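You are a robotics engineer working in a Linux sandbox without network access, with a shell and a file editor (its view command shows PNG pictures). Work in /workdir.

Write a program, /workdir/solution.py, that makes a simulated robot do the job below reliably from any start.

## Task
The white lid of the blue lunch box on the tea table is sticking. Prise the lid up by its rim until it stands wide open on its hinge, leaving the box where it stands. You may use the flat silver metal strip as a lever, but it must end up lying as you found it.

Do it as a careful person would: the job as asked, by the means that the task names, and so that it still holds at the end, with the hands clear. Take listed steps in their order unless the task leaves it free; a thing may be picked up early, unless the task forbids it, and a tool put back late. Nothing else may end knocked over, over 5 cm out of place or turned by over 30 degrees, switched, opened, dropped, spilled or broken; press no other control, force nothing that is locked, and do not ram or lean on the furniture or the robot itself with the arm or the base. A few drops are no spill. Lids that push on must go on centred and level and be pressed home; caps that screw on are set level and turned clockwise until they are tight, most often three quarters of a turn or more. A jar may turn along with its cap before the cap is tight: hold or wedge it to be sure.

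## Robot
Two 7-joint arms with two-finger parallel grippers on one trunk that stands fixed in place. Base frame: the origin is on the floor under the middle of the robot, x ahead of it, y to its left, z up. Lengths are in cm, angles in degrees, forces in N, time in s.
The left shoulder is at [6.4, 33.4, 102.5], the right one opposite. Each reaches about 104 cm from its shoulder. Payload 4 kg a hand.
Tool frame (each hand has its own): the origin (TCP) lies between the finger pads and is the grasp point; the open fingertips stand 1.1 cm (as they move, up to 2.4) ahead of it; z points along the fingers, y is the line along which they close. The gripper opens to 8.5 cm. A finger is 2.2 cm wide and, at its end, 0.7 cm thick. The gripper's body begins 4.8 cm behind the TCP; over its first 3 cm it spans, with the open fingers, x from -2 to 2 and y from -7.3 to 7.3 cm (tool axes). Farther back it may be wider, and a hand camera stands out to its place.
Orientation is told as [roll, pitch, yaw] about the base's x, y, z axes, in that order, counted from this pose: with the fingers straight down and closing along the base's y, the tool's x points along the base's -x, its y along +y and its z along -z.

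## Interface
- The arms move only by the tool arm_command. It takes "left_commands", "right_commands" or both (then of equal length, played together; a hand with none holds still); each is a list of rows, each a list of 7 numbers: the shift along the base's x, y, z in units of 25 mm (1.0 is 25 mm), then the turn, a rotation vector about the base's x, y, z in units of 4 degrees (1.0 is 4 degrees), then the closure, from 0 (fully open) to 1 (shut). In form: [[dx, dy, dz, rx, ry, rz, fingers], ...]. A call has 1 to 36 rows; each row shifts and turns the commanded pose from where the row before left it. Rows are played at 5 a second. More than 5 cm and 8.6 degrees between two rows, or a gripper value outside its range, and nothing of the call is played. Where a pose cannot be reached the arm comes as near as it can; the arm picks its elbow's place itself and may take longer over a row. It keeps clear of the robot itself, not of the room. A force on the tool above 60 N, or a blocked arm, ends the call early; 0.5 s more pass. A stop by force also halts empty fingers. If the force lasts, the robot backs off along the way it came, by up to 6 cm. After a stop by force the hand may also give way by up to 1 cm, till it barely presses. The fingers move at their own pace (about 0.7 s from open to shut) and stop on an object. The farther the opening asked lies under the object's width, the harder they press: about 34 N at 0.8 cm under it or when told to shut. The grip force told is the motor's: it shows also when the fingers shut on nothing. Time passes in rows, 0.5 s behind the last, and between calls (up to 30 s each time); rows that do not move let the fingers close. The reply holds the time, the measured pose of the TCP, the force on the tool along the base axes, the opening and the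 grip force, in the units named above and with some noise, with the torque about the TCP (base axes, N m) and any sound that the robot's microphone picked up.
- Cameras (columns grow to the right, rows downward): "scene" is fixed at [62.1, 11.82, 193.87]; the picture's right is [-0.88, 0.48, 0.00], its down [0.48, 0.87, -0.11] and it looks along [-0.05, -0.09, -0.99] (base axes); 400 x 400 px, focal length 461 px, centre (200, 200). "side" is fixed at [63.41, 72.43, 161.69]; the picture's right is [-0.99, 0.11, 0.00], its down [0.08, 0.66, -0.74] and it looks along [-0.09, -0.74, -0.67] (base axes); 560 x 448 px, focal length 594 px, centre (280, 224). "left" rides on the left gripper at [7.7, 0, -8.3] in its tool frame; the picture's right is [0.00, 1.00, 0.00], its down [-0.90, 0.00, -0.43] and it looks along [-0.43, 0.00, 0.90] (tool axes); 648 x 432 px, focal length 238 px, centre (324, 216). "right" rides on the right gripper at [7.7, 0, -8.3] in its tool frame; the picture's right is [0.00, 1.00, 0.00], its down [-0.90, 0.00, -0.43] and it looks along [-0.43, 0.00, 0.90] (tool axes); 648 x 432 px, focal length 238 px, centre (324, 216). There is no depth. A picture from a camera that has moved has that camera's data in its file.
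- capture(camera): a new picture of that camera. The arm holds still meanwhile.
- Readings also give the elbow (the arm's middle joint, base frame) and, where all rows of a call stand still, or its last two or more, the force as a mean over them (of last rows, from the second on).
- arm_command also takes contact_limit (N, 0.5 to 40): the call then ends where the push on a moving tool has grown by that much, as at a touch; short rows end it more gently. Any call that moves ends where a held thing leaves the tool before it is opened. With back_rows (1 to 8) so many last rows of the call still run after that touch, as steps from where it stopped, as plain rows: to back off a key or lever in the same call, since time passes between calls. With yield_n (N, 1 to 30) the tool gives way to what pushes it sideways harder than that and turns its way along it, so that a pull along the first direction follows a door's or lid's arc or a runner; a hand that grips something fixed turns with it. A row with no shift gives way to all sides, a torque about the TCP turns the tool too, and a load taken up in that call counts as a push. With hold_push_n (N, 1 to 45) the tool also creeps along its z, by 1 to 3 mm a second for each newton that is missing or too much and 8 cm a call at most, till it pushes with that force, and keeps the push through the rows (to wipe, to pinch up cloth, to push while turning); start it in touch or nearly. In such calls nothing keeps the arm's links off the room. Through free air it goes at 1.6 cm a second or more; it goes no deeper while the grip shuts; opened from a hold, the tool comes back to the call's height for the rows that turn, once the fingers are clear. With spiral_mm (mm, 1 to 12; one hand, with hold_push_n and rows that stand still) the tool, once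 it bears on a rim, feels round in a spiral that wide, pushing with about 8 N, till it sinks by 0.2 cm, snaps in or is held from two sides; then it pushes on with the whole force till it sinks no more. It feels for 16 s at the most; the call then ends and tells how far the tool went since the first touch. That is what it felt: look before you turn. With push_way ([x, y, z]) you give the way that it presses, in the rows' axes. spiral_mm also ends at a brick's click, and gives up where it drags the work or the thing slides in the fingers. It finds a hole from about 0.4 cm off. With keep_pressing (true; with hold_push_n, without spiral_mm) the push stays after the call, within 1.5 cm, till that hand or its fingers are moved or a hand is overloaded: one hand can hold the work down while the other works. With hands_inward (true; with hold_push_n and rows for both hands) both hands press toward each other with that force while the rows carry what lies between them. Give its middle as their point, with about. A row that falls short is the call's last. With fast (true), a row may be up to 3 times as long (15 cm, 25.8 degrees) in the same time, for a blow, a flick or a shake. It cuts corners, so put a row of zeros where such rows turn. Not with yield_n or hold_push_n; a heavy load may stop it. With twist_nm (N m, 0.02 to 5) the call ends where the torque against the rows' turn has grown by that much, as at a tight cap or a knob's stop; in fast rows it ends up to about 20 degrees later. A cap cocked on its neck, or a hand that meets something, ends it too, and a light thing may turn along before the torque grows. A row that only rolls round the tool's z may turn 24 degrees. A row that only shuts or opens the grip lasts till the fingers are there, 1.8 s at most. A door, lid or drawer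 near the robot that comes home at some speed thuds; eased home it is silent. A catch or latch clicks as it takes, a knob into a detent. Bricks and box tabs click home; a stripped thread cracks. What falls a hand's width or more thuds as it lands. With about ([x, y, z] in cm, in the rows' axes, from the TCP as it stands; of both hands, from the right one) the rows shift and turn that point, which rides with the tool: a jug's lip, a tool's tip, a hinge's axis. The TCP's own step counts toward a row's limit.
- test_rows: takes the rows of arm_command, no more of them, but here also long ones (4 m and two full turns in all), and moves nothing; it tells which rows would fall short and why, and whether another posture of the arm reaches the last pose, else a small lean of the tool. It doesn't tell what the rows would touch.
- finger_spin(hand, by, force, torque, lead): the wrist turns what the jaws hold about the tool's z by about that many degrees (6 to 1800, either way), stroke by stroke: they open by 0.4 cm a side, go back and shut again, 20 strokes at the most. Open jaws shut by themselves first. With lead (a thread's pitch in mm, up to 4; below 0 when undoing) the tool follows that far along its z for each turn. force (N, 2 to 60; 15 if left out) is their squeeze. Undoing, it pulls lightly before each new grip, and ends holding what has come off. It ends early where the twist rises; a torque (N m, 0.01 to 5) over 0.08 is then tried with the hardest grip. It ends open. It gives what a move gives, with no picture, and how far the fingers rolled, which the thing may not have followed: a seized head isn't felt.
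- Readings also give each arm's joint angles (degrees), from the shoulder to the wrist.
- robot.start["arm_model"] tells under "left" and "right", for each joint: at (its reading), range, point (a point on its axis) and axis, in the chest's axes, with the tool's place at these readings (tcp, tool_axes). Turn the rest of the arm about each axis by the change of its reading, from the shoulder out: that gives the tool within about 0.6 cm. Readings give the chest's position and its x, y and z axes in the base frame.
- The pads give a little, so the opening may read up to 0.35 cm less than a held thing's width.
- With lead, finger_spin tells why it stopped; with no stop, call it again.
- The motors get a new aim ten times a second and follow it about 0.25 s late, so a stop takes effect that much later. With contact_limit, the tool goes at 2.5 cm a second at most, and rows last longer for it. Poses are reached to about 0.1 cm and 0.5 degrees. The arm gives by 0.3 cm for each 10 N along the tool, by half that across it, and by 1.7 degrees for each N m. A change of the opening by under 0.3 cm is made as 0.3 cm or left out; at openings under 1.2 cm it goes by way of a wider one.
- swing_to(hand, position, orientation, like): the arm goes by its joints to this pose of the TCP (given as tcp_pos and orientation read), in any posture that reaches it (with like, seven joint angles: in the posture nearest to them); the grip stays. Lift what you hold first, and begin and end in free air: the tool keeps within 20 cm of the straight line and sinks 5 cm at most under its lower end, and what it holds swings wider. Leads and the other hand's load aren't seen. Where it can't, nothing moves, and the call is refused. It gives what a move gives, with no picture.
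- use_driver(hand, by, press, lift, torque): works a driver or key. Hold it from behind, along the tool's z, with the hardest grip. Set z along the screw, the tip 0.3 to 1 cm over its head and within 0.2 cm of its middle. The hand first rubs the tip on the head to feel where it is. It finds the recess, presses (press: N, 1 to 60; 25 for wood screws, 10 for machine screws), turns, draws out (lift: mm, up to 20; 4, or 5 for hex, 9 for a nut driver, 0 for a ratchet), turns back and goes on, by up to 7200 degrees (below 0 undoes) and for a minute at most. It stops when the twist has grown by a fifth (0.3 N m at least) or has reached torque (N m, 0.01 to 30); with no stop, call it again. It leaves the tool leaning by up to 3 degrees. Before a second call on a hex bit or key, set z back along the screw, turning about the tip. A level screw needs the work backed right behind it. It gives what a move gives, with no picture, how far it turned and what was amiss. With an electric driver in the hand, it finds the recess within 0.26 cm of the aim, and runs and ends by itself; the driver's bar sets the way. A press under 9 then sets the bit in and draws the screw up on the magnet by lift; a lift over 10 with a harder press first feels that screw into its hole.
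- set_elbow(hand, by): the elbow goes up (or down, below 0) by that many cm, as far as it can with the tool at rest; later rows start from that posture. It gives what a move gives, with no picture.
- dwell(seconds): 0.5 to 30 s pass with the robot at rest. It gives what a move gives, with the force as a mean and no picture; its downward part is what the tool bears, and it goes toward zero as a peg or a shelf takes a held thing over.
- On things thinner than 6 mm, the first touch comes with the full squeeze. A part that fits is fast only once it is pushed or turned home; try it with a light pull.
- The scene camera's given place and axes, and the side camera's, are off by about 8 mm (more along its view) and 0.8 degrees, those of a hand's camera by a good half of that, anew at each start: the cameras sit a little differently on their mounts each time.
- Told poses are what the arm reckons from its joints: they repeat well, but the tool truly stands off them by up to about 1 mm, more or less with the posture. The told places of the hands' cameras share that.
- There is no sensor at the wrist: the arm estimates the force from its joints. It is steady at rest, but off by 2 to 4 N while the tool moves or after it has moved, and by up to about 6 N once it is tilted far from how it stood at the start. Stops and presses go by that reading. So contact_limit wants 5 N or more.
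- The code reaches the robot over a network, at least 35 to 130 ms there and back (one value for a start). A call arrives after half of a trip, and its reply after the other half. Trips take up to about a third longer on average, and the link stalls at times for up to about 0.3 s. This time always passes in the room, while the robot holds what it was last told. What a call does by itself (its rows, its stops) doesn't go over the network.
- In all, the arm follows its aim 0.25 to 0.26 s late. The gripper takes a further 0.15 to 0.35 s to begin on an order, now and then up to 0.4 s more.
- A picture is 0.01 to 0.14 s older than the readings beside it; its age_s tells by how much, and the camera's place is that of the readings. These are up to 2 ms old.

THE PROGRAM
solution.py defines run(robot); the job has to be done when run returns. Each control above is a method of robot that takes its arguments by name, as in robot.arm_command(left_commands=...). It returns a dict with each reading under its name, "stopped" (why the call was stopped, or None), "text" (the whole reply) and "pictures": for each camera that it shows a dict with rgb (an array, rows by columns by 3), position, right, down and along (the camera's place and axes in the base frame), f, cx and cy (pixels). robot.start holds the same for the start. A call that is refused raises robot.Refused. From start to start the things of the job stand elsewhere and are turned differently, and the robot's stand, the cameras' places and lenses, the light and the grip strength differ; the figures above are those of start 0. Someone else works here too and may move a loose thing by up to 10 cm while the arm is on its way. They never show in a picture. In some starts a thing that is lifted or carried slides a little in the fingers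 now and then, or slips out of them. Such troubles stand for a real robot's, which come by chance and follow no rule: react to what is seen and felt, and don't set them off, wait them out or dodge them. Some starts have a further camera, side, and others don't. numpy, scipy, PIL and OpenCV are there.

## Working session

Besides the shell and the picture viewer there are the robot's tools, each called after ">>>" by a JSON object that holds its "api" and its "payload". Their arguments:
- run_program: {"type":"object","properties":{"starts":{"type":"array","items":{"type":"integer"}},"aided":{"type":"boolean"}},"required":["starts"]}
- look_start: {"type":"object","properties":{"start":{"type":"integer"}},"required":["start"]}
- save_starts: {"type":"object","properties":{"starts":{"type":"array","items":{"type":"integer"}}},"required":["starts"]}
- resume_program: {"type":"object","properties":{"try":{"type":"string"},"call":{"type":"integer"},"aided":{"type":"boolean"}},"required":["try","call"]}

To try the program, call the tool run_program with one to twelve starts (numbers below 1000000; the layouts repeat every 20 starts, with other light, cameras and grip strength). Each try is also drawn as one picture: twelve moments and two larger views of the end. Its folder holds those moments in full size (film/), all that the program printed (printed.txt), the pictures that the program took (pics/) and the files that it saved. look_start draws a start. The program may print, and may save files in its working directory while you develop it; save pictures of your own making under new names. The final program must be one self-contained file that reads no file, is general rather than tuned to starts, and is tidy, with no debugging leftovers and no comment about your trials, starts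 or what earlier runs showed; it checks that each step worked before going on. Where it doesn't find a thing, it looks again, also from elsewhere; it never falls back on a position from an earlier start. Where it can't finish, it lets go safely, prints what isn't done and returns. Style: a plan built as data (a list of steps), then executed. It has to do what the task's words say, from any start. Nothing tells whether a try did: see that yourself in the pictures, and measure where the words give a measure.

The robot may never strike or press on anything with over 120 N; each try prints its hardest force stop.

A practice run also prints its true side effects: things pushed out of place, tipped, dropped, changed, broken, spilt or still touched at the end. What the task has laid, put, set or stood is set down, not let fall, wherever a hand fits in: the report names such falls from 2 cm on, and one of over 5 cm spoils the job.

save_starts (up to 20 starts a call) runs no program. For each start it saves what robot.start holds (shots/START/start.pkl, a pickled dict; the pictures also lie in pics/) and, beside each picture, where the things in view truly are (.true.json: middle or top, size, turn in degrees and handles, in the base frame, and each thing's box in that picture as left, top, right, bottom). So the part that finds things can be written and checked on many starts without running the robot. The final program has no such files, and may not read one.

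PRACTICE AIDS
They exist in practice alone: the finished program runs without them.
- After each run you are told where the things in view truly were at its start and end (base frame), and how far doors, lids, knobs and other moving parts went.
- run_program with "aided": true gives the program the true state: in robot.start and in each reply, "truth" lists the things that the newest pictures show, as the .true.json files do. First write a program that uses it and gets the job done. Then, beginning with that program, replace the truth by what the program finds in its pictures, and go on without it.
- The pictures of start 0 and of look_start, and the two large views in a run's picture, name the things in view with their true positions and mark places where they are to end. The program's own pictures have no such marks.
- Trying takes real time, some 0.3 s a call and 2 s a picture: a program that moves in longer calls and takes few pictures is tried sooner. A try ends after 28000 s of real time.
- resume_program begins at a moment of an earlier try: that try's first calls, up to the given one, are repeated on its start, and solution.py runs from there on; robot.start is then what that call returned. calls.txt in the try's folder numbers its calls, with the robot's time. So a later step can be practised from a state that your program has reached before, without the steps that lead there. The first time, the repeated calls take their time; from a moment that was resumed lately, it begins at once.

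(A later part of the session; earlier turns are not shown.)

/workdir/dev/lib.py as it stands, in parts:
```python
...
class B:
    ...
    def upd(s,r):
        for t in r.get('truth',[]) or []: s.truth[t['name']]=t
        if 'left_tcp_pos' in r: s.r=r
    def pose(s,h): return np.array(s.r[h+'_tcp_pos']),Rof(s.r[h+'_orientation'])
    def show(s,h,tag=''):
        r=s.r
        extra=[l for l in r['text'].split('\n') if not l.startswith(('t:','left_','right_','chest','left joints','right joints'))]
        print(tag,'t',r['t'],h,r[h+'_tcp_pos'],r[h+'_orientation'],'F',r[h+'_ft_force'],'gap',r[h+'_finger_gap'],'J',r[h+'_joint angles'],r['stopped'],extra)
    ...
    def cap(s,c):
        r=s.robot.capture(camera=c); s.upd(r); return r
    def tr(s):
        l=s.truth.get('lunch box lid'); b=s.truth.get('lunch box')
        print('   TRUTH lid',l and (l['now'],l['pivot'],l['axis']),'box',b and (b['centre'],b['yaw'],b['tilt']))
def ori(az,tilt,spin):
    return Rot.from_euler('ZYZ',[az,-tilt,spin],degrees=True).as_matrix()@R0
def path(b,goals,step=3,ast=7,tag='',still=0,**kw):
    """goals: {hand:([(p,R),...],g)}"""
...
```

```bash
cd /workdir; head -n 20 runs/005_start0/printed.txt; ls runs/005_start0/pics/*.png
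```

```text
 t 6.2 left [46.0, 21.97, 109.98] [0.4, 40.0, -179.7] F [-0.6, 0.3, -2.1] gap 0.0 J [14.5, -9.3, -11.3, 118.1, 24.8, 36.6, -41.8] None []
 t 6.2 right [48.12, -15.98, 112.04] [0.5, 35.0, -168.8] F [-1.8, 0.8, 1.4] gap 0.0 J [22.3, -3.1, -6.3, 106.1, 14.5, 44.3, -25.1] None []
 t 9.3 left [53.79, 6.0, 102.3] [-0.3, 59.8, 180.0] F [-0.1, 1.6, -4.9] gap 0.0 J [28.7, 23.0, -30.2, 119.7, 99.2, 55.2, -130.5] None []
 t 9.3 right [74.11, 5.81, 104.56] [0.0, 34.9, -160.2] F [-0.3, 1.4, 0.9] gap 0.0 J [28.8, 45.3, -9.2, 49.1, 18.0, 52.7, -20.2] None []
 t 10.8 left [55.76, 6.03, 91.56] [-0.2, 60.4, 179.7] F [0.4, 0.0, -3.5] gap 0.0 J [30.4, 39.8, -26.6, 123.6, 117.8, 63.6, -151.0] None []
 t 12.6 right [74.17, 5.87, 97.07] [0.5, 35.1, -159.4] F [-2.2, 2.9, 3.7] gap 0.0 J [29.3, 47.4, -7.2, 58.8, 19.6, 40.9, -23.2] None []
   TRUTH lid (-0.0, [75.4, 6.0, 92.8], [0.0, 1.0, 0.0]) box ([69.0, 6.0, 90.4], -90.0, 0)
 t 15.3 right [74.21, 5.92, 96.02] [-0.1, 35.4, -160.3] F [-3.1, 1.9, 10.9] gap 0.0 J [29.5, 47.9, -6.7, 60.1, 19.6, 38.9, -24.3] None []
 t 18.8 right [74.6, 5.91, 96.02] [-0.5, 37.2, -160.7] F [-4.6, -1.0, 29.3] gap 0.0 J [29.6, 47.5, -5.8, 61.9, 20.0, 35.5, -25.3] None []
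 t 22.5 left [59.83, 5.98, 91.47] [0.1, 59.9, -180.0] F [0.2, 0.1, -3.1] gap 0.0 J [26.7, 41.0, -25.5, 118.1, 119.7, 58.6, -146.7] None []
   TRUTH lid (-0.0, [75.9, 6.1, 92.8], [0.0, 1.0, 0.0]) box ([69.3, 6.1, 90.8], -90.0, 4)
 t 24.3 left [59.84, 6.0, 91.81] [0.2, 59.9, -179.9] F [0.3, -0.5, -3.7] gap 0.0 J [26.5, 40.5, -25.6, 118.0, 119.3, 58.3, -146.2] None []
     right [74.55, 5.96, 96.01] [-5.3, -0.7, 29.3]
   TRUTH lid (-0.0, [75.9, 6.1, 92.8], [0.0, 1.0, 0.0]) box ([69.3, 6.2, 90.7], -90.0, 3)
 t 25.7 left [59.74, 6.03, 92.04] [0.2, 59.9, -179.9] F [-0.2, -0.5, -5.0] gap 0.0 J [26.5, 40.1, -25.7, 118.1, 119.0, 58.2, -145.9] None []
     right [74.57, 5.97, 95.98] [-5.5, -0.7, 29.4]
   TRUTH lid (-0.0, [75.9, 6.1, 92.8], [0.01, 1.0, 0.0]) box ([69.3, 6.2, 90.7], -90.0, 3)
 t 27.1 left [59.77, 5.95, 92.3] [-0.7, 60.1, 179.3] F [0.5, 0.7, -4.5] gap 0.0 J [26.9, 40.0, -25.6, 117.9, 118.5, 58.5, -145.2] None []
     right [74.55, 5.98, 95.98] [-5.7, -0.6, 29.4]
   TRUTH lid (-0.0, [75.8, 6.1, 92.8], [0.01, 1.0, 0.0]) box ([69.4, 6.2, 90.6], -90.0, 2)
runs/005_start0/pics/000_left.png
runs/005_start0/pics/000_right.png
runs/005_start0/pics/000_scene.png
runs/005_start0/pics/000_side.png
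runs/005_start0/pics/007_left.png
runs/005_start0/pics/008_side.png
runs/005_start0/pics/009_right.png
runs/005_start0/pics/014_left.png
runs/005_start0/pics/015_side.png
runs/005_start0/pics/016_right.png
runs/005_start0/pics/019_side.png
runs/005_start0/pics/021_side.png
runs/005_start0/pics/023_side.png
runs/005_start0/pics/025_side.png
runs/005_start0/pics/028_side.png
runs/005_start0/pics/030_side.png
runs/005_start0/pics/032_side.png
runs/005_start0/pics/035_side.png
runs/005_start0/pics/037_side.png
runs/005_start0/pics/039_side.png
runs/005_start0/pics/040_left.png
runs/005_start0/pics/041_right.png
```

View /workdir/runs/005_start0/film.png

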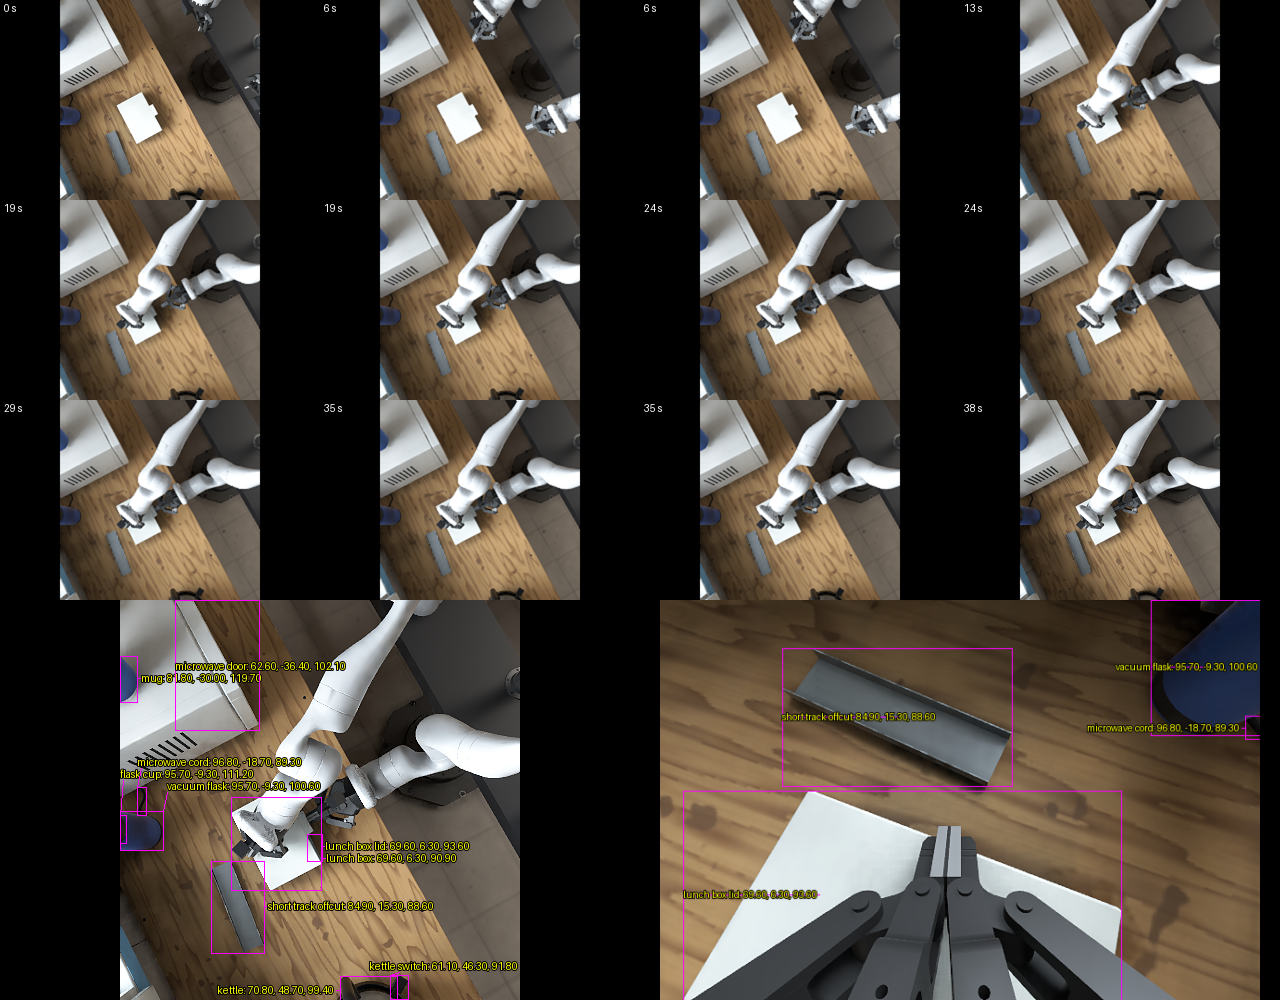

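```bash
cd /workdir; cat >> dev/lib.py <<'E'
def finger_pts(R,gap=0,side=0):
    """points on the fingers' ends, relative to the TCP"""
    ahead=np.interp(gap,[0,2,4,6,8.5],[2.4,2.35,2.15,1.8,1.1])
    ys={0:[-gap/2-.7,gap/2+.7],1:[gap/2,gap/2+.7],-1:[-gap/2-.7,-gap/2]}[side]
    P=np.array([[x,y,ahead-d] for x in(-1.1,1.1) for y in ys for d in np.linspace(0,3.7,75)])
    return P@R.T
E
cat > dev/e3.py <<'E'
def run(robot):
    b=B(robot)
    lid=b.truth['lunch box lid']; pv=np.array(lid['pivot'])
    gap=2.4; g=1-gap/8.5
    RL=ori(-40,40,180); RR=ori(5,52,180)
    # backstop: contact with the rear top edge
    P=finger_pts(RL); zt=91.3-P[:,2].min()
    Q=P[P[:,2]+zt<93.35]; k=Q[Q[:,0].argmin()]
    PL=np.array([pv[0]-0.1-k[0],pv[1]-0.8-k[1],zt]); print('PL',PL,k)
    P=finger_pts(RR,gap); k=P[P[:,0].argmax()]; print('k',k)
    PR=np.array([pv[0]-12.6,pv[1]-1.5,91.0])-k
    path(b,{'left':([([42,24,114],ori(0,15,90)),([50,22,110],ori(-20,40,179))],1),'right':([([42,-20,114],ori(0,15,-90)),([48,-16,112],ori(10,40,-179))],g)})
    path(b,{'left':([(PL+[0.8,0,8],RL)],1),'right':([(PR+[-4,0,8],RR)],g)})
    path(b,{'left':([(PL+[0.8,0,0],RL)],1),'right':([(PR+[-4,0,0],RR)],g)})
    path(b,{'left':([(PL+[0.1,0,0],RL)],1),'right':([(PR+[-0.5,0,0],RR)],g)},step=1,still=3)
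    b.cap('left'); b.cap('side'); b.cap('right'); b.tr()
    F0=np.array(b.r['right_ft_force'])
    for i in range(8):
        r=robot.arm_command(right_commands=[[0.15/2.5,0,0,0,0,0,g]]+[[0,0,0,0,0,0,g]]*3,left_commands=[[-0.15/2.5,0,0,0,0,0,1]]+[[0,0,0,0,0,0,1]]*3); b.upd(r); b.show('left'); b.show('right')
        b.cap('side'); b.tr()
        if (F0-r['right_ft_force'])[0]>28: break
    b.cap('left'); b.cap('right')
E
cat dev/lib.py dev/e3.py > solution.py
```

```text
(no output)
```

>>> {"api": "run_program", "payload": {"starts": [0], "aided": true}}

```text
start 0: the program ran to its end; ended at 26 s after 25 calls; force stops 0; side effects: lunch box is still touched; lunch box lid is still touched; picture: runs/006_start0/film.png
truly, at the start (base frame, cm): lunch box lid middle [68.8, 6.0, 93.2], turned to -0.0 degrees (shut 0.0, open 120.0); short track offcut middle [84.9, 15.3, 88.6], turned 84.0 degrees; microwave door middle [62.6, -36.4, 102.1], turned to 0.0 degrees (shut 0.0, open 100.0)
truly, at the end (base frame, cm): lunch box lid middle [68.6, 6.9, 93.2], turned to -0.0 degrees (shut 0.0, open 120.0); short track offcut middle [84.9, 15.3, 88.6], turned 84.0 degrees; lunch box middle [68.8, 6.8, 90.4], turned -96.0 degrees; vacuum flask middle [95.7, -9.3, 100.6], turned 0.0 degrees; microwave plug middle [102.0, -11.0, 94.5], turned -90.0 degrees; flask cup middle [95.7, -9.3, 111.2], turned 0.0 degrees; microwave cord middle [96.8, -18.7, 89.3]; kettle switch middle [61.1, 46.3, 91.8], turned to 0.0 degrees (shut 0.0, open 14.0); mug middle [81.8, -30.0, 119.7], turned 0.0 degrees; kettle middle [70.8, 48.7, 99.4], turned -90.0 degrees; microwave door middle [62.6, -36.4, 102.1], turned to 0.0 degrees (shut 0.0, open 100.0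)
truly, parts that move: lunch box lid turns from 0 (shut) to 120 (open) degrees: -0 at the start, -0 to -0 on the way, -0 at the end; microwave door turns from 0 (shut) to 100 (open) degrees: 0 at the start, 0 to 0 on the way, 0 at the end; kettle switch turns from 0 (shut) to 14 (open) degrees: 0 at the start, 0 to 0 on the way, 0 at the end; kettle lid turns from 0 (shut) to 82 (open) degrees: -0 at the start, -0 to -0 on the way, -0 at the end; microwave turntable turns from 0 (shut) to 90 (open) degrees: 0 at the start, 0 to 0 on the way, 0 at the end
40.1] F [0.9, -0.8, -0.6] gap 0.0 J [16.4, 44.5, 2.4, 73.8, -37.2, 29.7, 52.2] None []
 t 16.6 right [59.91, 6.2, 91.54] [-0.2, 52.0, -175.2] F [-3.6, 2.3, 3.8] gap 2.4 J [43.9, 41.0, -11.3, 99.2, 95.2, 41.1, -124.5] None []
   TRUTH lid (-0.0, [75.3, 6.0, 92.8], [0.0, 1.0, 0.0]) box ([68.9, 6.0, 90.4], -90.0, 0)
 t 17.9 left [76.33, 5.28, 93.9] [0.1, 40.0, 140.2] F [3.5, -2.0, -0.9] gap 0.0 J [16.3, 44.3, 2.3, 74.2, -37.3, 29.3, 52.4] None []
 t 17.9 right [59.94, 6.28, 91.54] [-0.2, 51.9, -175.1] F [-6.6, 2.4, 4.0] gap 2.4 J [43.9, 41.1, -11.3, 99.1, 95.1, 41.1, -124.3] None []
   TRUTH lid (-0.0, [75.2, 6.1, 92.8], [0.0, 1.0, 0.0]) box ([68.8, 6.1, 90.4], -90.0, 0)
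 t 19.4 left [76.33, 5.33, 93.91] [0.0, 40.1, 140.2] F [5.1, -2.1, -1.8] gap 0.0 J [16.3, 44.2, 2.3, 74.4, -37.3, 29.1, 52.4] None []
 t 19.4 right [59.95, 6.34, 91.53] [-0.1, 51.9, -175.1] F [-8.6, 1.8, 4.3] gap 2.4 J [43.9, 41.1, -11.4, 98.9, 94.9, 41.1, -124.0] None []
   TRUTH lid (-0.0, [75.3, 6.2, 92.9], [0.0, 1.0, 0.0]) box ([68.9, 6.1, 90.4], -90.0, 0)
 t 20.8 left [76.35, 5.45, 93.98] [-0.4, 40.5, 139.9] F [7.8, -2.7, -0.1] gap 0.0 J [16.0, 44.0, 1.8, 75.0, -37.5, 28.2, 53.1] None []
 t 20.8 right [59.98, 6.4, 91.53] [-0.1, 51.8, -175.0] F [-11.2, 1.6, 5.2] gap 2.4 J [43.9, 41.1, -11.4, 98.8, 94.7, 41.0, -123.8] None []
   TRUTH lid (-0.0, [75.2, 6.3, 92.9], [0.0, 1.0, 0.0]) box ([68.8, 6.2, 90.4], -90.0, 0)
 t 22.2 left [76.25, 5.53, 94.07] [-0.5, 40.6, 140.0] F [9.2, -3.9, 0.0] gap 0.0 J [15.9, 43.8, 1.7, 75.3, -37.6, 28.0, 53.2] None []
 t 22.2 right [59.97, 6.42, 91.53] [-0.1, 51.8, -175.0] F [-13.1, 1.1, 5.5] gap 2.4 J [43.9, 41.1, -11.4, 98.7, 94.6, 41.1, -123.6] None []
   TRUTH lid (-0.0, [75.2, 6.3, 93.0], [-0.01, 1.0, 0.0]) box ([68.8, 6.3, 90.5], -90.0, 1)
 t 23.6 left [76.26, 5.61, 94.1] [-0.6, 40.6, 140.0] F [11.0, -3.0, 0.2] gap 0.0 J [15.8, 43.7, 1.7, 75.4, -37.6, 27.8, 53.2] None []
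 t 23.6 right [60.04, 6.41, 91.52] [0.0, 51.7, -175.0] F [-14.3, -0.1, 6.0] gap 2.45 J [43.8, 41.2, -11.4, 98.6, 94.4, 41.0, -123.4] None []
   TRUTH lid (-0.0, [75.2, 6.4, 93.0], [0.0, 1.0, 0.0]) box ([68.9, 6.4, 90.5], -90.0, 1)
 t 25.6 left [75.98, 5.39, 94.05] [-0.5, 40.6, 139.9] F [9.6, -2.2, 0.9] gap 0.0 J [15.9, 43.5, 1.4, 75.9, -37.7, 27.6, 53.4] None []
 t 25.6 right [60.14, 6.57, 91.3] [-0.3, 51.7, -174.8] F [-12.2, 3.5, 1.8] gap 2.16 J [43.7, 41.4, -11.4, 98.6, 95.1, 40.5, -123.8] None []
   TRUTH lid (-0.0, [75.1, 6.2, 92.9], [0.1, 0.99, 0.0]) box ([68.8, 6.8, 90.4], -96.0, 0)
```

```bash
cd /workdir; head -n 16 runs/006_start0/printed.txt; ls runs/006_start0/pics/*.png; cat > dev/mont.py <<'E'
import sys
from PIL import Image
fs=sys.argv[1:]
ims=[Image.open(f) for f in fs]
w=max(i.width for i in ims);h=max(i.height for i in ims);c=min(3,len(ims))
im=Image.new('RGB',(w*c,h*((len(ims)+c-1)//c)))
for i,x in enumerate(ims): im.paste(x,((i%c)*w,(i//c)*h))
im.save('/workdir/dev/a.png')
E
cd runs/006_start0/pics; python ../../../dev/mont.py $(ls *_left.png | tail -2) $(ls *_side.png | tail -1) $(ls *_right.png | tail -2)
```

```text
PL [76.51855879  5.09129287 93.84557303] [-1.21855879  0.10870713 -0.51555526]
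k [ 2.65362451 -1.67509563 -0.55536618]
 t 5.8 left [49.98, 21.97, 110.12] [-0.4, 40.2, 159.1] F [-0.9, -0.7, -1.9] gap 0.0 J [23.1, -6.0, 12.7, 115.5, -10.4, 31.1, 17.8] None []
 t 5.8 right [48.02, -16.05, 111.96] [0.7, 40.1, -168.8] F [-2.0, 1.4, 1.7] gap 2.4 J [18.2, -5.4, -11.3, 111.3, 19.3, 37.2, -30.4] None []
 t 9.0 left [77.35, 4.96, 101.82] [-0.4, 39.8, 139.7] F [0.4, -1.1, -1.9] gap 0.0 J [18.8, 41.4, 7.4, 64.3, -32.0, 41.4, 43.4] None []
 t 9.0 right [56.21, 6.15, 99.55] [0.6, 52.0, -174.7] F [-0.6, -0.4, 1.6] gap 2.4 J [44.5, 31.5, -15.4, 99.2, 82.0, 45.8, -110.6] None []
 t 10.9 left [77.3, 5.02, 93.9] [0.2, 39.9, 140.1] F [-0.2, -1.2, -0.7] gap 0.0 J [15.9, 45.7, 1.7, 71.3, -35.1, 30.6, 50.3] None []
 t 10.9 right [56.14, 6.12, 91.62] [-0.1, 52.0, -174.7] F [-2.7, 0.5, 4.4] gap 2.4 J [46.7, 38.9, -12.1, 104.2, 96.0, 43.6, -128.8] None []
 t 13.6 left [76.58, 5.21, 93.82] [0.3, 39.9, 140.1] F [0.7, -0.8, -0.6] gap 0.0 J [15.5, 44.8, 1.0, 73.2, -35.4, 29.6, 51.0] None []
 t 13.6 right [59.65, 6.19, 91.6] [-0.2, 52.0, -175.2] F [-3.3, 2.2, 3.8] gap 2.4 J [44.1, 40.8, -11.4, 99.6, 95.2, 41.3, -124.8] None []
   TRUTH lid (-0.0, [75.4, 6.0, 92.8], [0.0, 1.0, 0.0]) box ([69.0, 6.0, 90.4], -90.0, 0)
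 t 15.2 left [76.48, 5.19, 93.73] [0.2, 39.9, 140.1] F [0.1, -0.4, -0.3] gap 0.0 J [16.3, 44.7, 2.4, 73.6, -37.2, 29.7, 52.3] None []
 t 15.2 right [59.79, 6.19, 91.5] [-0.2, 52.0, -175.2] F [-3.1, 2.1, 4.4] gap 2.4 J [44.0, 41.0, -11.3, 99.4, 95.3, 41.2, -124.7] None []
   TRUTH lid (-0.0, [75.3, 6.0, 92.8], [0.0, 1.0, 0.0]) box ([68.9, 6.0, 90.4], -90.0, 0)
 t 16.6 left [76.35, 5.14, 93.91] [0.2, 39.9, 140.1] F [0.9, -0.8, -0.6] gap 0.0 J [16.4, 44.5, 2.4, 73.8, -37.2, 29.7, 52.2] None []
 t 16.6 right [59.91, 6.2, 91.54] [-0.2, 52.0, -175.2] F [-3.6, 2.3, 3.8] gap 2.4 J [43.9, 41.0, -11.3, 99.2, 95.2, 41.1, -124.5] None []
runs/006_start0/pics/000_left.png
runs/006_start0/pics/000_right.png
runs/006_start0/pics/000_scene.png
runs/006_start0/pics/000_side.png
runs/006_start0/pics/007_left.png
runs/006_start0/pics/008_side.png
runs/006_start0/pics/009_right.png
runs/006_start0/pics/011_side.png
runs/006_start0/pics/014_side.png
runs/006_start0/pics/016_side.png
runs/006_start0/pics/018_side.png
runs/006_start0/pics/020_side.png
runs/006_start0/pics/023_side.png
runs/006_start0/pics/025_side.png
runs/006_start0/pics/027_side.png
runs/006_start0/pics/028_left.png
runs/006_start0/pics/029_right.png
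```

View /workdir/dev/a.png

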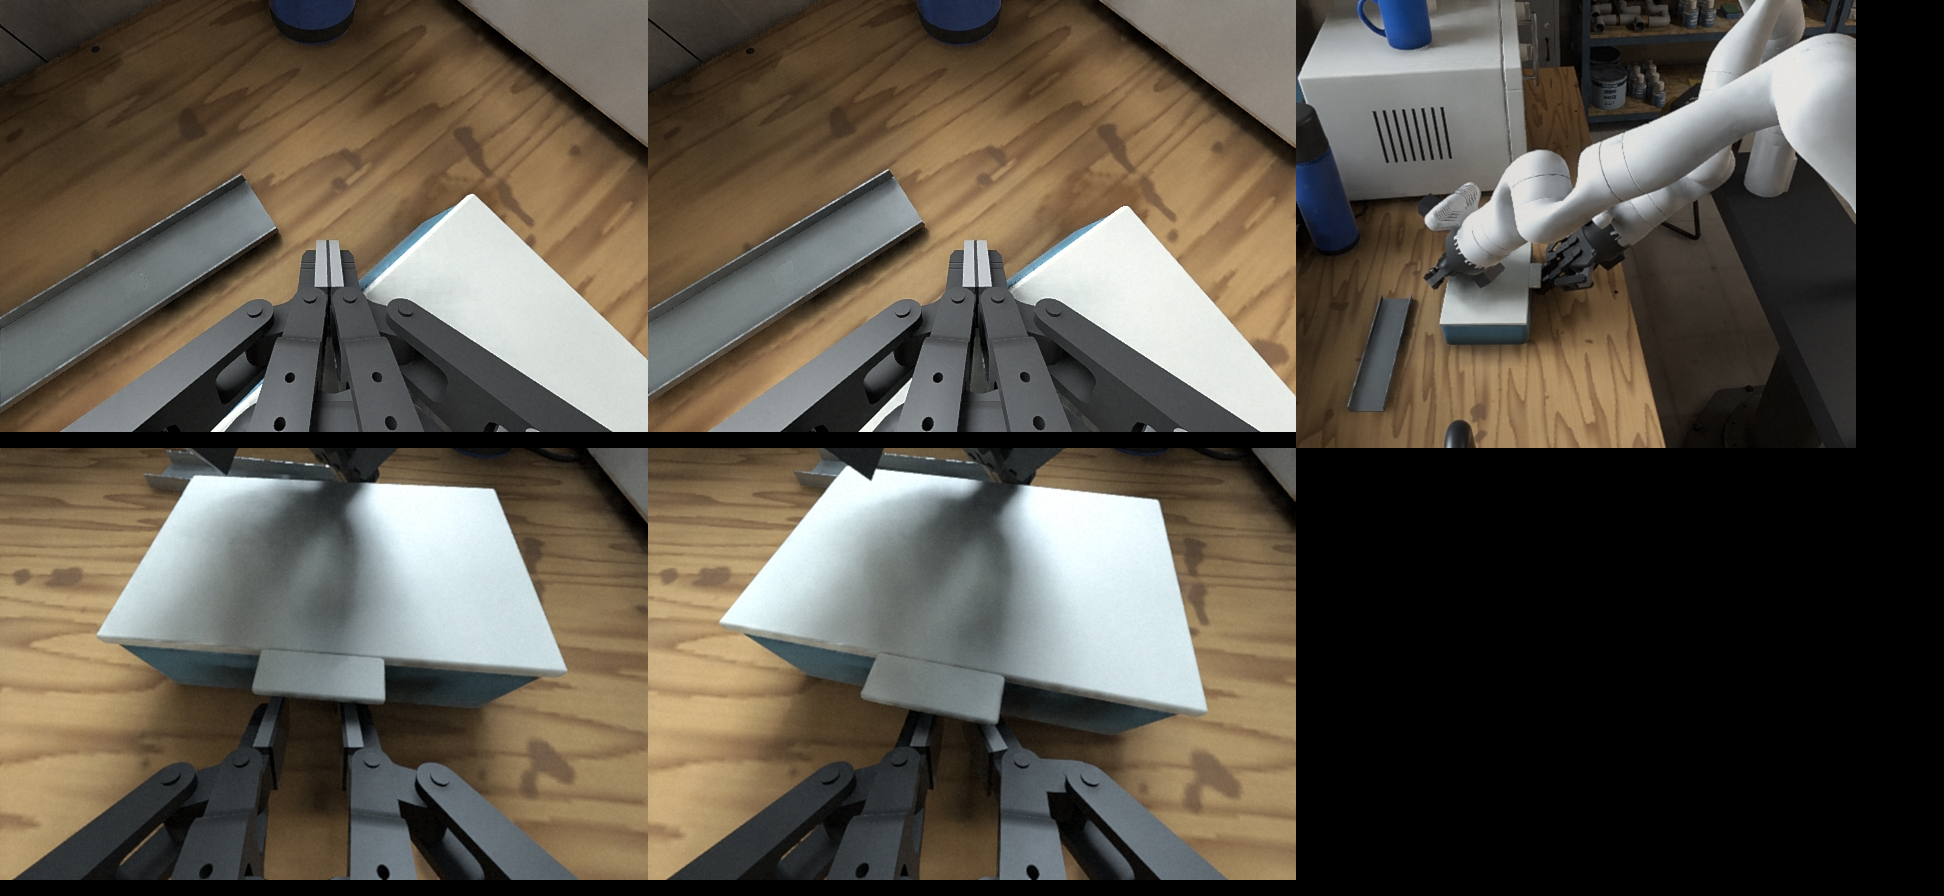

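```bash
cd /workdir; cat > dev/e4.py <<'E'
def run(robot):
    b=B(robot)
    lid=b.truth['lunch box lid']; pv=np.array(lid['pivot'])
    g=1
    RL=ori(-40,40,180); RR=ori(0,63,-90)
    P=finger_pts(RL); zt=91.3-P[:,2].min()
    Q=P[P[:,2]+zt<93.35]; k=Q[Q[:,0].argmin()]
    PL=np.array([pv[0]-0.1-k[0],pv[1]-k[1],zt]); print('PL',PL,k)
    k=RR@np.array([0,0.7,2.4]); k2=RR@np.array([0,-0.7,2.4]); k=k if k[0]>k2[0] else k2; print('k',k)
    PR=np.array([pv[0]-12.6,pv[1],91.6])-k
    path(b,{'left':([([42,24,114],ori(0,15,90)),([50,22,110],ori(-20,40,179))],1),'right':([([42,-20,114],ori(0,15,-45)),([48,-16,112],ori(10,40,-90))],g)})
    path(b,{'left':([(PL+[0.8,0,8],RL)],1),'right':([(PR+[-4,0,8],RR)],g)})
    path(b,{'left':([(PL+[0.8,0,0],RL)],1),'right':([(PR+[-4,0,0],RR)],g)})
    path(b,{'left':([(PL+[0.1,0,0],RL)],1),'right':([(PR+[-0.3,0,0],RR)],g)},step=1,still=3)
    b.cap('left'); b.cap('side'); b.cap('right'); b.tr()
    F0=np.array(b.r['right_ft_force'])
    for i in range(10):
        r=robot.arm_command(right_commands=[[0.25/2.5,0,-0.05/2.5,0,0,0,g]]+[[0,0,0,0,0,0,g]]*3,left_commands=[[-0.25/2.5,0,0,0,0,0,1]]+[[0,0,0,0,0,0,1]]*3); b.upd(r); b.show('left'); b.show('right')
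        b.cap('side'); b.tr()
        if (F0-r['right_ft_force'])[0]>25: break
    b.cap('left'); b.cap('right')
    for i in range(8):
        p,R=b.pose('right'); k=R@RR.T@(RR@np.array([0,0,2.4]))+[0.3,0,0.6]
        r=robot.arm_command(right_commands=[[0,0,0,0,1.5/4,0,g]]*2+[[0,0,0,0,0,0,g]]*3,about=[float(v) for v in k]); b.upd(r); b.show('left'); b.show('right'); print(r['right_wrist_torque'])
        b.cap('right'); b.tr()
    b.cap('left'); b.cap('side')
E
cat dev/lib.py dev/e4.py > solution.py
```

```text
(no output)
```

>>> {"api": "run_program", "payload": {"starts": [0], "aided": true}}

```text
start 0: the program ran to its end; ended at 35 s after 41 calls; force stops 0; side effects: lunch box is still touched; lunch box lid is still touched; picture: runs/007_start0/film.png
truly, at the start (base frame, cm): lunch box lid middle [68.8, 6.0, 93.2], turned to -0.0 degrees (shut 0.0, open 120.0); short track offcut middle [84.9, 15.3, 88.6], turned 84.0 degrees; microwave door middle [62.6, -36.4, 102.1], turned to 0.0 degrees (shut 0.0, open 100.0)
truly, at the end (base frame, cm): lunch box lid middle [68.9, 6.7, 93.6], turned to 0.0 degrees (shut 0.0, open 120.0); short track offcut middle [84.9, 15.3, 88.6], turned 84.0 degrees; lunch box middle [68.9, 6.7, 90.9], turned -91.0 degrees; vacuum flask middle [95.7, -9.3, 100.6], turned 0.0 degrees; flask cup middle [95.7, -9.3, 111.2], turned 0.0 degrees; microwave plug middle [102.0, -11.0, 94.5], turned -90.0 degrees; microwave cord middle [96.8, -18.7, 89.3]; kettle switch middle [61.1, 46.3, 91.8], turned to 0.0 degrees (shut 0.0, open 14.0); kettle middle [70.8, 48.7, 99.4], turned -90.0 degrees; microwave door middle [62.6, -36.4, 102.1], turned to 0.0 degrees (shut 0.0, open 100.0); mug middle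 [81.8, -30.0, 119.7], turned 0.0 degrees
truly, parts that move: lunch box lid turns from 0 (shut) to 120 (open) degrees: -0 at the start, -0 to 0.1 on the way, 0 at the end; microwave door turns from 0 (shut) to 100 (open) degrees: 0 at the start, 0 to 0 on the way, 0 at the end; kettle switch turns from 0 (shut) to 14 (open) degrees: 0 at the start, 0 to 0 on the way, 0 at the end; kettle lid turns from 0 (shut) to 82 (open) degrees: -0 at the start, -0 to -0 on the way, -0 at the end; microwave turntable turns from 0 (shut) to 90 (open) degrees: 0 at the start, 0 to 0 on the way, 0 at the end
 -89.4] F [-24.4, 0.0, 1.0] gap 0.0 J [50.9, 43.4, -4.6, 97.2, 94.2, 44.6, -40.2] None []
[0.08, -0.06, -0.13]
   TRUTH lid (0.1, [75.1, 6.6, 93.2], [0.02, 1.0, 0.0]) box ([68.8, 6.7, 90.6], -91.0, 2)
 t 26.4 left [76.14, 6.54, 94.15] [-1.1, 40.7, 140.1] F [25.2, -1.1, -0.3] gap 0.0 J [15.4, 43.1, 2.0, 76.7, -38.7, 27.3, 54.7] None []
 t 26.4 right [60.43, 6.71, 91.61] [53.5, 0.2, -89.2] F [-25.9, 1.2, -1.0] gap 0.0 J [49.2, 42.6, -5.9, 95.9, 89.9, 42.7, -34.7] None []
[0.06, -0.21, -0.22]
   TRUTH lid (0.0, [75.1, 6.6, 93.1], [0.01, 1.0, 0.0]) box ([68.8, 6.7, 90.5], -91.0, 1)
 t 28.1 left [76.12, 6.49, 94.19] [-1.2, 40.8, 140.1] F [24.3, -1.1, 1.4] gap 0.0 J [15.4, 43.0, 1.9, 76.8, -38.8, 27.1, 54.8] None []
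 t 28.1 right [60.54, 6.68, 91.83] [50.4, -0.1, -89.3] F [-26.9, 0.4, 0.9] gap 0.0 J [47.2, 42.0, -7.7, 93.6, 83.9, 42.0, -27.0] None []
[-0.02, -0.18, -0.14]
   TRUTH lid (0.0, [75.3, 6.6, 92.8], [0.01, 1.0, 0.0]) box ([68.8, 6.7, 90.5], -91.0, 1)
 t 29.7 left [76.1, 6.48, 94.29] [-1.2, 40.9, 140.0] F [23.5, -1.3, 1.8] gap 0.0 J [15.4, 42.9, 1.9, 76.9, -38.8, 27.0, 54.8] None []
 t 29.7 right [60.57, 6.72, 92.02] [47.6, 0.0, -89.6] F [-24.6, 1.5, 2.7] gap 0.0 J [45.1, 41.6, -9.8, 91.5, 78.3, 42.0, -20.5] None []
[-0.01, 0.13, -0.33]
   TRUTH lid (0.0, [75.3, 6.6, 92.8], [0.01, 1.0, 0.0]) box ([68.8, 6.7, 90.6], -91.0, 2)
 t 31.3 left [76.11, 6.46, 94.32] [-1.2, 40.9, 140.0] F [23.9, -1.5, 1.5] gap 0.0 J [15.4, 42.9, 1.9, 76.9, -38.8, 27.0, 54.8] None []
 t 31.3 right [60.61, 6.66, 92.09] [44.3, 0.1, -89.6] F [-24.9, 0.8, 2.5] gap 0.0 J [42.4, 41.5, -12.6, 89.0, 72.4, 42.5, -13.1] None []
[-0.01, -0.01, -0.11]
   TRUTH lid (0.0, [75.3, 6.6, 92.8], [0.01, 1.0, 0.0]) box ([68.8, 6.6, 90.7], -91.0, 2)
 t 32.9 left [76.14, 6.46, 94.36] [-1.2, 41.0, 140.0] F [23.2, -1.2, 1.5] gap 0.0 J [15.4, 42.9, 1.9, 76.9, -38.8, 26.9, 54.8] None []
 t 32.9 right [60.68, 6.71, 92.27] [41.5, -0.1, -89.6] F [-26.3, 2.0, 3.3] gap 0.0 J [40.1, 41.7, -15.2, 86.4, 67.4, 43.9, -6.6] None []
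[-0.2, -0.15, -0.53]
   TRUTH lid (0.0, [75.4, 6.6, 92.8], [0.02, 1.0, 0.0]) box ([68.9, 6.7, 90.8], -91.0, 3)
 t 34.5 left [76.13, 6.46, 94.46] [-1.3, 41.1, 140.0] F [24.5, -2.3, 2.3] gap 0.0 J [15.4, 42.8, 1.9, 76.9, -38.8, 26.9, 54.8] None []
 t 34.5 right [60.73, 6.69, 92.42] [38.6, 0.0, -89.6] F [-26.5, 3.4, 3.9] gap 0.0 J [37.6, 42.0, -18.0, 83.7, 62.7, 45.5, -0.5] None []
[-0.14, -0.13, -0.45]
   TRUTH lid (0.0, [75.4, 6.6, 92.8], [0.02, 1.0, 0.0]) box ([68.9, 6.7, 90.9], -91.0, 4)
```

```bash
cd /workdir; cut -c1-130 runs/007_start0/printed.txt | sed -n 9,48p; cd runs/007_start0/pics; python ../../../dev/mont.py $(ls *_left.png | tail -1) $(ls *_side.png | tail -1) $(ls *_right.png | sed -n '2p;3p;6p;11p')
```

```text
 t 11.6 left [76.57, 5.82, 93.79] [-0.2, 39.8, 140.0] F [1.0, -1.5, 0.0] gap 0.0 J [16.3, 44.5, 3.2, 73.8, -38.1, 30.0, 53.3] None
 t 11.6 right [60.09, 5.92, 92.01] [62.9, -0.2, -90.0] F [-1.8, 2.0, 4.2] gap 0.0 J [54.1, 45.0, -2.3, 101.2, 103.0, 50.4, -51.8] 
   TRUTH lid (-0.0, [75.4, 6.0, 92.8], [0.0, 1.0, 0.0]) box ([69.0, 6.0, 90.4], -90.0, 0)
 t 13.1 left [76.4, 5.88, 93.77] [-0.2, 39.8, 140.0] F [1.9, -1.2, 1.2] gap 0.0 J [16.2, 44.3, 3.1, 74.3, -38.2, 29.7, 53.5] None 
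 t 13.1 right [60.28, 5.92, 91.89] [62.9, -0.2, -90.0] F [-3.2, 2.0, 2.9] gap 0.0 J [54.0, 45.2, -2.3, 101.0, 103.2, 50.3, -51.9] 
   TRUTH lid (0.0, [75.2, 6.0, 92.8], [0.0, 1.0, 0.0]) box ([68.8, 6.0, 90.4], -90.0, 0)
 t 14.5 left [76.3, 5.97, 93.81] [-0.3, 39.9, 140.1] F [5.8, -1.6, 1.5] gap 0.0 J [16.1, 44.1, 2.9, 74.8, -38.2, 29.3, 53.6] None 
 t 14.5 right [60.24, 6.07, 91.87] [62.9, -0.2, -89.9] F [-7.6, 1.4, 2.9] gap 0.0 J [54.0, 45.3, -2.3, 100.9, 103.1, 50.2, -51.8] 
   TRUTH lid (0.0, [75.2, 6.1, 92.8], [0.01, 1.0, 0.0]) box ([68.8, 6.1, 90.4], -90.0, 0)
 t 15.9 left [76.28, 6.03, 93.86] [-0.5, 40.0, 140.2] F [10.2, -2.4, 0.8] gap 0.0 J [16.1, 43.9, 2.9, 75.2, -38.3, 28.8, 53.6] Non
 t 15.9 right [60.27, 6.14, 91.83] [62.9, -0.2, -89.8] F [-11.6, 1.2, 3.6] gap 0.0 J [54.0, 45.4, -2.4, 100.8, 103.3, 50.1, -51.8]
   TRUTH lid (0.0, [75.2, 6.2, 92.8], [0.01, 1.0, 0.0]) box ([68.8, 6.2, 90.4], -90.0, 0)
 t 17.3 left [76.23, 6.16, 93.84] [-0.6, 40.1, 140.2] F [13.4, -2.1, -1.5] gap 0.0 J [16.1, 43.7, 2.8, 75.5, -38.3, 28.4, 53.8] No
 t 17.3 right [60.27, 6.37, 91.81] [62.8, -0.1, -89.7] F [-15.2, 1.0, 4.5] gap 0.0 J [54.0, 45.5, -2.4, 100.6, 103.2, 50.1, -51.6]
   TRUTH lid (0.0, [75.1, 6.3, 92.9], [0.01, 1.0, 0.0]) box ([68.7, 6.3, 90.4], -91.0, 0)
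 t 18.7 left [76.19, 6.28, 94.04] [-0.7, 40.4, 139.9] F [18.6, -2.3, -0.2] gap 0.0 J [15.6, 43.5, 2.2, 75.9, -38.5, 28.2, 54.5] No
 t 18.7 right [60.3, 6.43, 91.79] [62.6, 0.0, -89.7] F [-18.7, 1.6, 4.1] gap 0.0 J [54.0, 45.5, -2.5, 100.4, 103.0, 49.9, -51.4] N
   TRUTH lid (0.0, [75.1, 6.4, 93.0], [0.01, 1.0, 0.0]) box ([68.8, 6.5, 90.5], -91.0, 1)
 t 20.1 left [76.16, 6.37, 94.19] [-0.9, 40.6, 140.0] F [21.0, -3.1, 0.6] gap 0.0 J [15.5, 43.2, 2.1, 76.2, -38.6, 27.8, 54.6] Non
 t 20.1 right [60.31, 6.52, 91.75] [62.6, 0.0, -89.6] F [-24.4, 0.8, 5.8] gap 0.0 J [53.9, 45.6, -2.5, 100.3, 103.0, 49.8, -51.4] 
   TRUTH lid (0.0, [75.1, 6.5, 93.2], [0.01, 1.0, 0.0]) box ([68.8, 6.5, 90.6], -91.0, 1)
 t 21.5 left [76.13, 6.47, 94.3] [-1.1, 40.8, 140.0] F [24.9, -1.9, 1.3] gap 0.0 J [15.4, 43.0, 2.0, 76.6, -38.7, 27.4, 54.7] None
 t 21.5 right [60.33, 6.59, 91.71] [62.6, 0.0, -89.5] F [-27.9, 0.3, 7.4] gap 0.0 J [53.9, 45.6, -2.5, 100.2, 103.1, 49.8, -51.4] 
   TRUTH lid (0.0, [75.1, 6.6, 93.3], [0.01, 1.0, 0.0]) box ([68.8, 6.6, 90.6], -90.0, 2)
 t 23.2 left [76.13, 6.49, 94.3] [-1.1, 40.8, 140.0] F [24.8, -1.4, 1.6] gap 0.0 J [15.4, 43.0, 2.0, 76.6, -38.7, 27.4, 54.7] None
 t 23.2 right [60.4, 6.68, 91.65] [59.4, 0.0, -89.3] F [-24.7, 1.6, 5.3] gap 0.0 J [52.4, 44.4, -3.5, 98.9, 99.3, 46.7, -46.1] Non
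[0.0, 0.28, -0.24]
   TRUTH lid (0.0, [75.1, 6.6, 93.3], [0.01, 1.0, 0.0]) box ([68.8, 6.7, 90.6], -91.0, 2)
 t 24.9 left [76.11, 6.5, 94.25] [-1.1, 40.7, 140.0] F [24.3, -1.3, 1.2] gap 0.0 J [15.4, 43.0, 2.0, 76.7, -38.7, 27.4, 54.7] None
 t 24.9 right [60.42, 6.72, 91.63] [56.3, 0.1, -89.4] F [-24.4, 0.0, 1.0] gap 0.0 J [50.9, 43.4, -4.6, 97.2, 94.2, 44.6, -40.2] No
[0.08, -0.06, -0.13]
   TRUTH lid (0.1, [75.1, 6.6, 93.2], [0.02, 1.0, 0.0]) box ([68.8, 6.7, 90.6], -91.0, 2)
 t 26.4 left [76.14, 6.54, 94.15] [-1.1, 40.7, 140.1] F [25.2, -1.1, -0.3] gap 0.0 J [15.4, 43.1, 2.0, 76.7, -38.7, 27.3, 54.7] No
 t 26.4 right [60.43, 6.71, 91.61] [53.5, 0.2, -89.2] F [-25.9, 1.2, -1.0] gap 0.0 J [49.2, 42.6, -5.9, 95.9, 89.9, 42.7, -34.7] N
[0.06, -0.21, -0.22]
   TRUTH lid (0.0, [75.1, 6.6, 93.1], [0.01, 1.0, 0.0]) box ([68.8, 6.7, 90.5], -91.0, 1)
 t 28.1 left [76.12, 6.49, 94.19] [-1.2, 40.8, 140.1] F [24.3, -1.1, 1.4] gap 0.0 J [15.4, 43.0, 1.9, 76.8, -38.8, 27.1, 54.8] Non
 t 28.1 right [60.54, 6.68, 91.83] [50.4, -0.1, -89.3] F [-26.9, 0.4, 0.9] gap 0.0 J [47.2, 42.0, -7.7, 93.6, 83.9, 42.0, -27.0] N
[-0.02, -0.18, -0.14]
   TRUTH lid (0.0, [75.3, 6.6, 92.8], [0.01, 1.0, 0.0]) box ([68.8, 6.7, 90.5], -91.0, 1)
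```

View /workdir/dev/a.png

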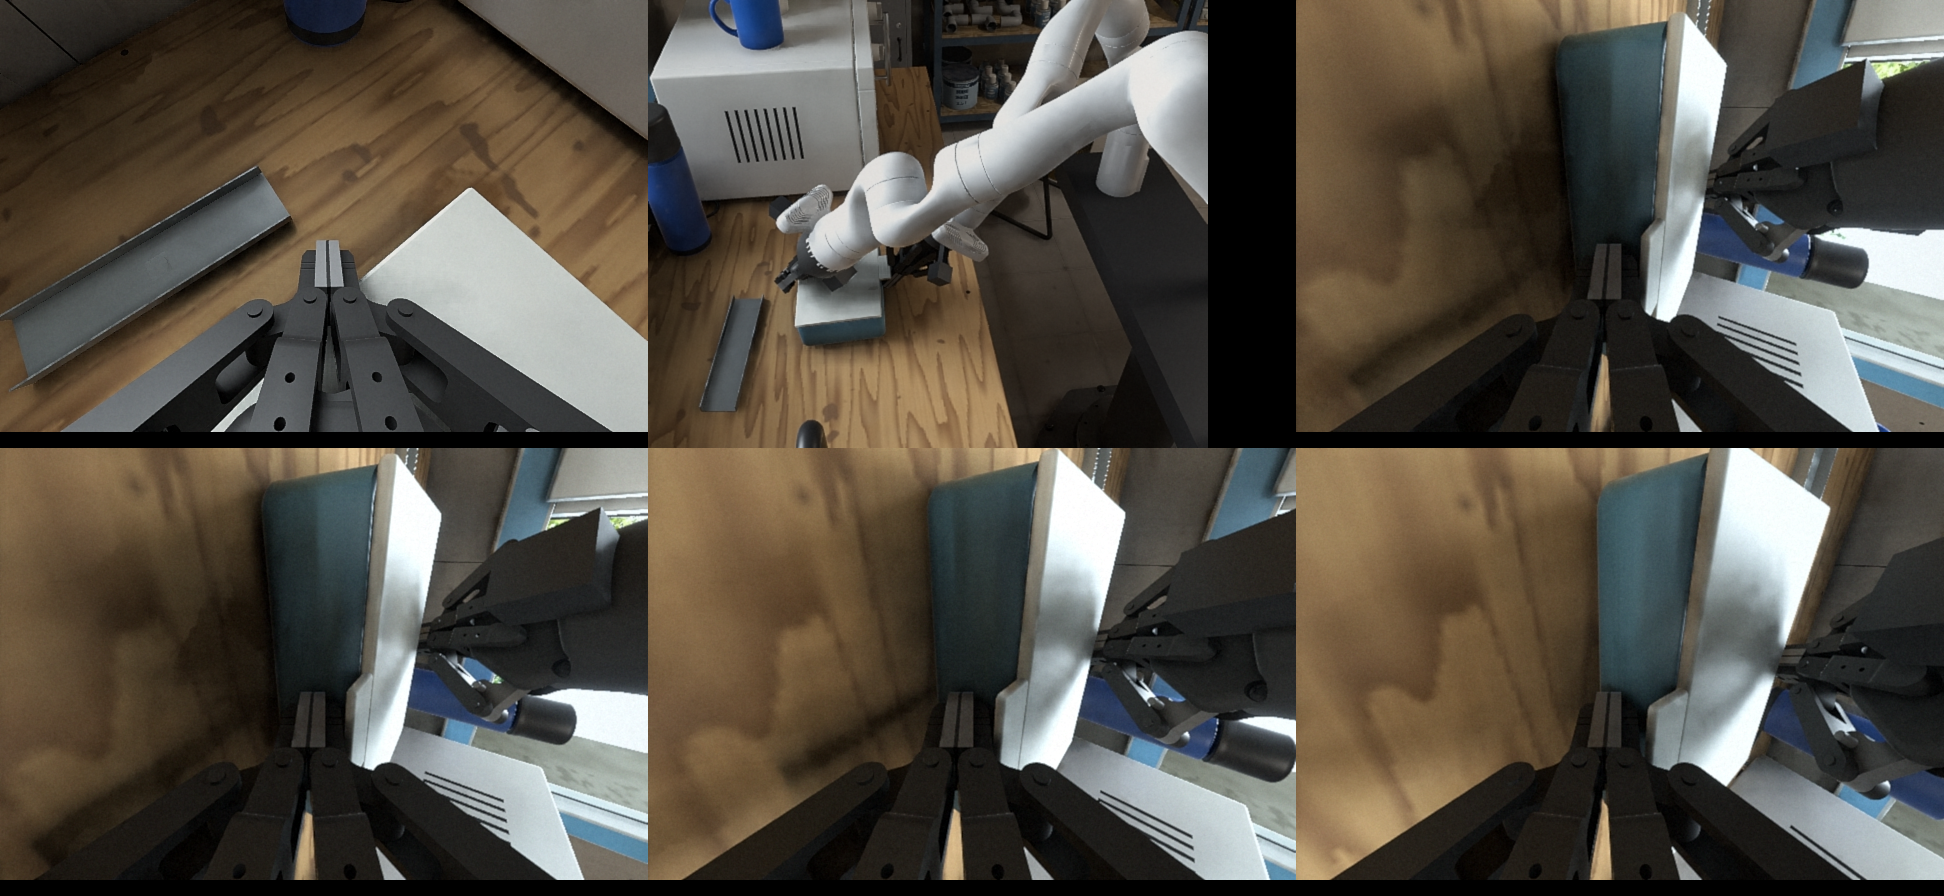

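```bash
cd /workdir; cat > dev/e5.py <<'E'
def run(robot):
    b=B(robot)
    lid=b.truth['lunch box lid']; pv=np.array(lid['pivot'])
    g=1
    RL=ori(-30,20,90); RR=ori(30,20,-90)
    def tipat(R,x,y,z):
        P=finger_pts(R); k=P[P[:,2].argmin()]; return np.array([pv[0]+x,pv[1]+y,z])-[k[0],0,k[2]]
    path(b,{'left':([([42,24,114],ori(0,15,45)),(tipat(RL,-6,7,104),RL)],1),'right':([([42,-20,114],ori(0,15,-45)),(tipat(RR,-6,-7,104),RR)],g)})
    path(b,{'left':([(tipat(RL,-6,7,94),RL)],1),'right':([(tipat(RR,-6,-7,94),RR)],g)},still=3)
    def cmd(h,rows,**kw):
        r=robot.arm_command(**{h+'_commands':rows},**kw); b.upd(r); b.show(h); return r
    Z=[0,0,0,0,0,0,1]
    cmd('right',[Z]*25,hold_push_n=20,push_way=[0,0,-1],keep_pressing=True)
    print('box slides')
    for i in range(8):
        cmd('right',[[0,0.3/2.5,0,0,0,0,1]]+[Z]*3); b.cap('right'); b.tr()
    cmd('right',[[0,-1.2/2.5,0,0,0,0,1]]+[Z]*3)
    cmd('left',[Z]*25,hold_push_n=45,push_way=[0,0,-1],keep_pressing=True)
    cmd('right',[Z]*15,hold_push_n=15,push_way=[0,0,-1],keep_pressing=True)
    print('finger slides')
    for i in range(10):
        cmd('right',[[0,0.3/2.5,0,0,0,0,1]]+[Z]*3); b.show('left');b.cap('right'); b.tr()
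E
cat dev/lib.py dev/e5.py > solution.py
```

```text
(no output)
```

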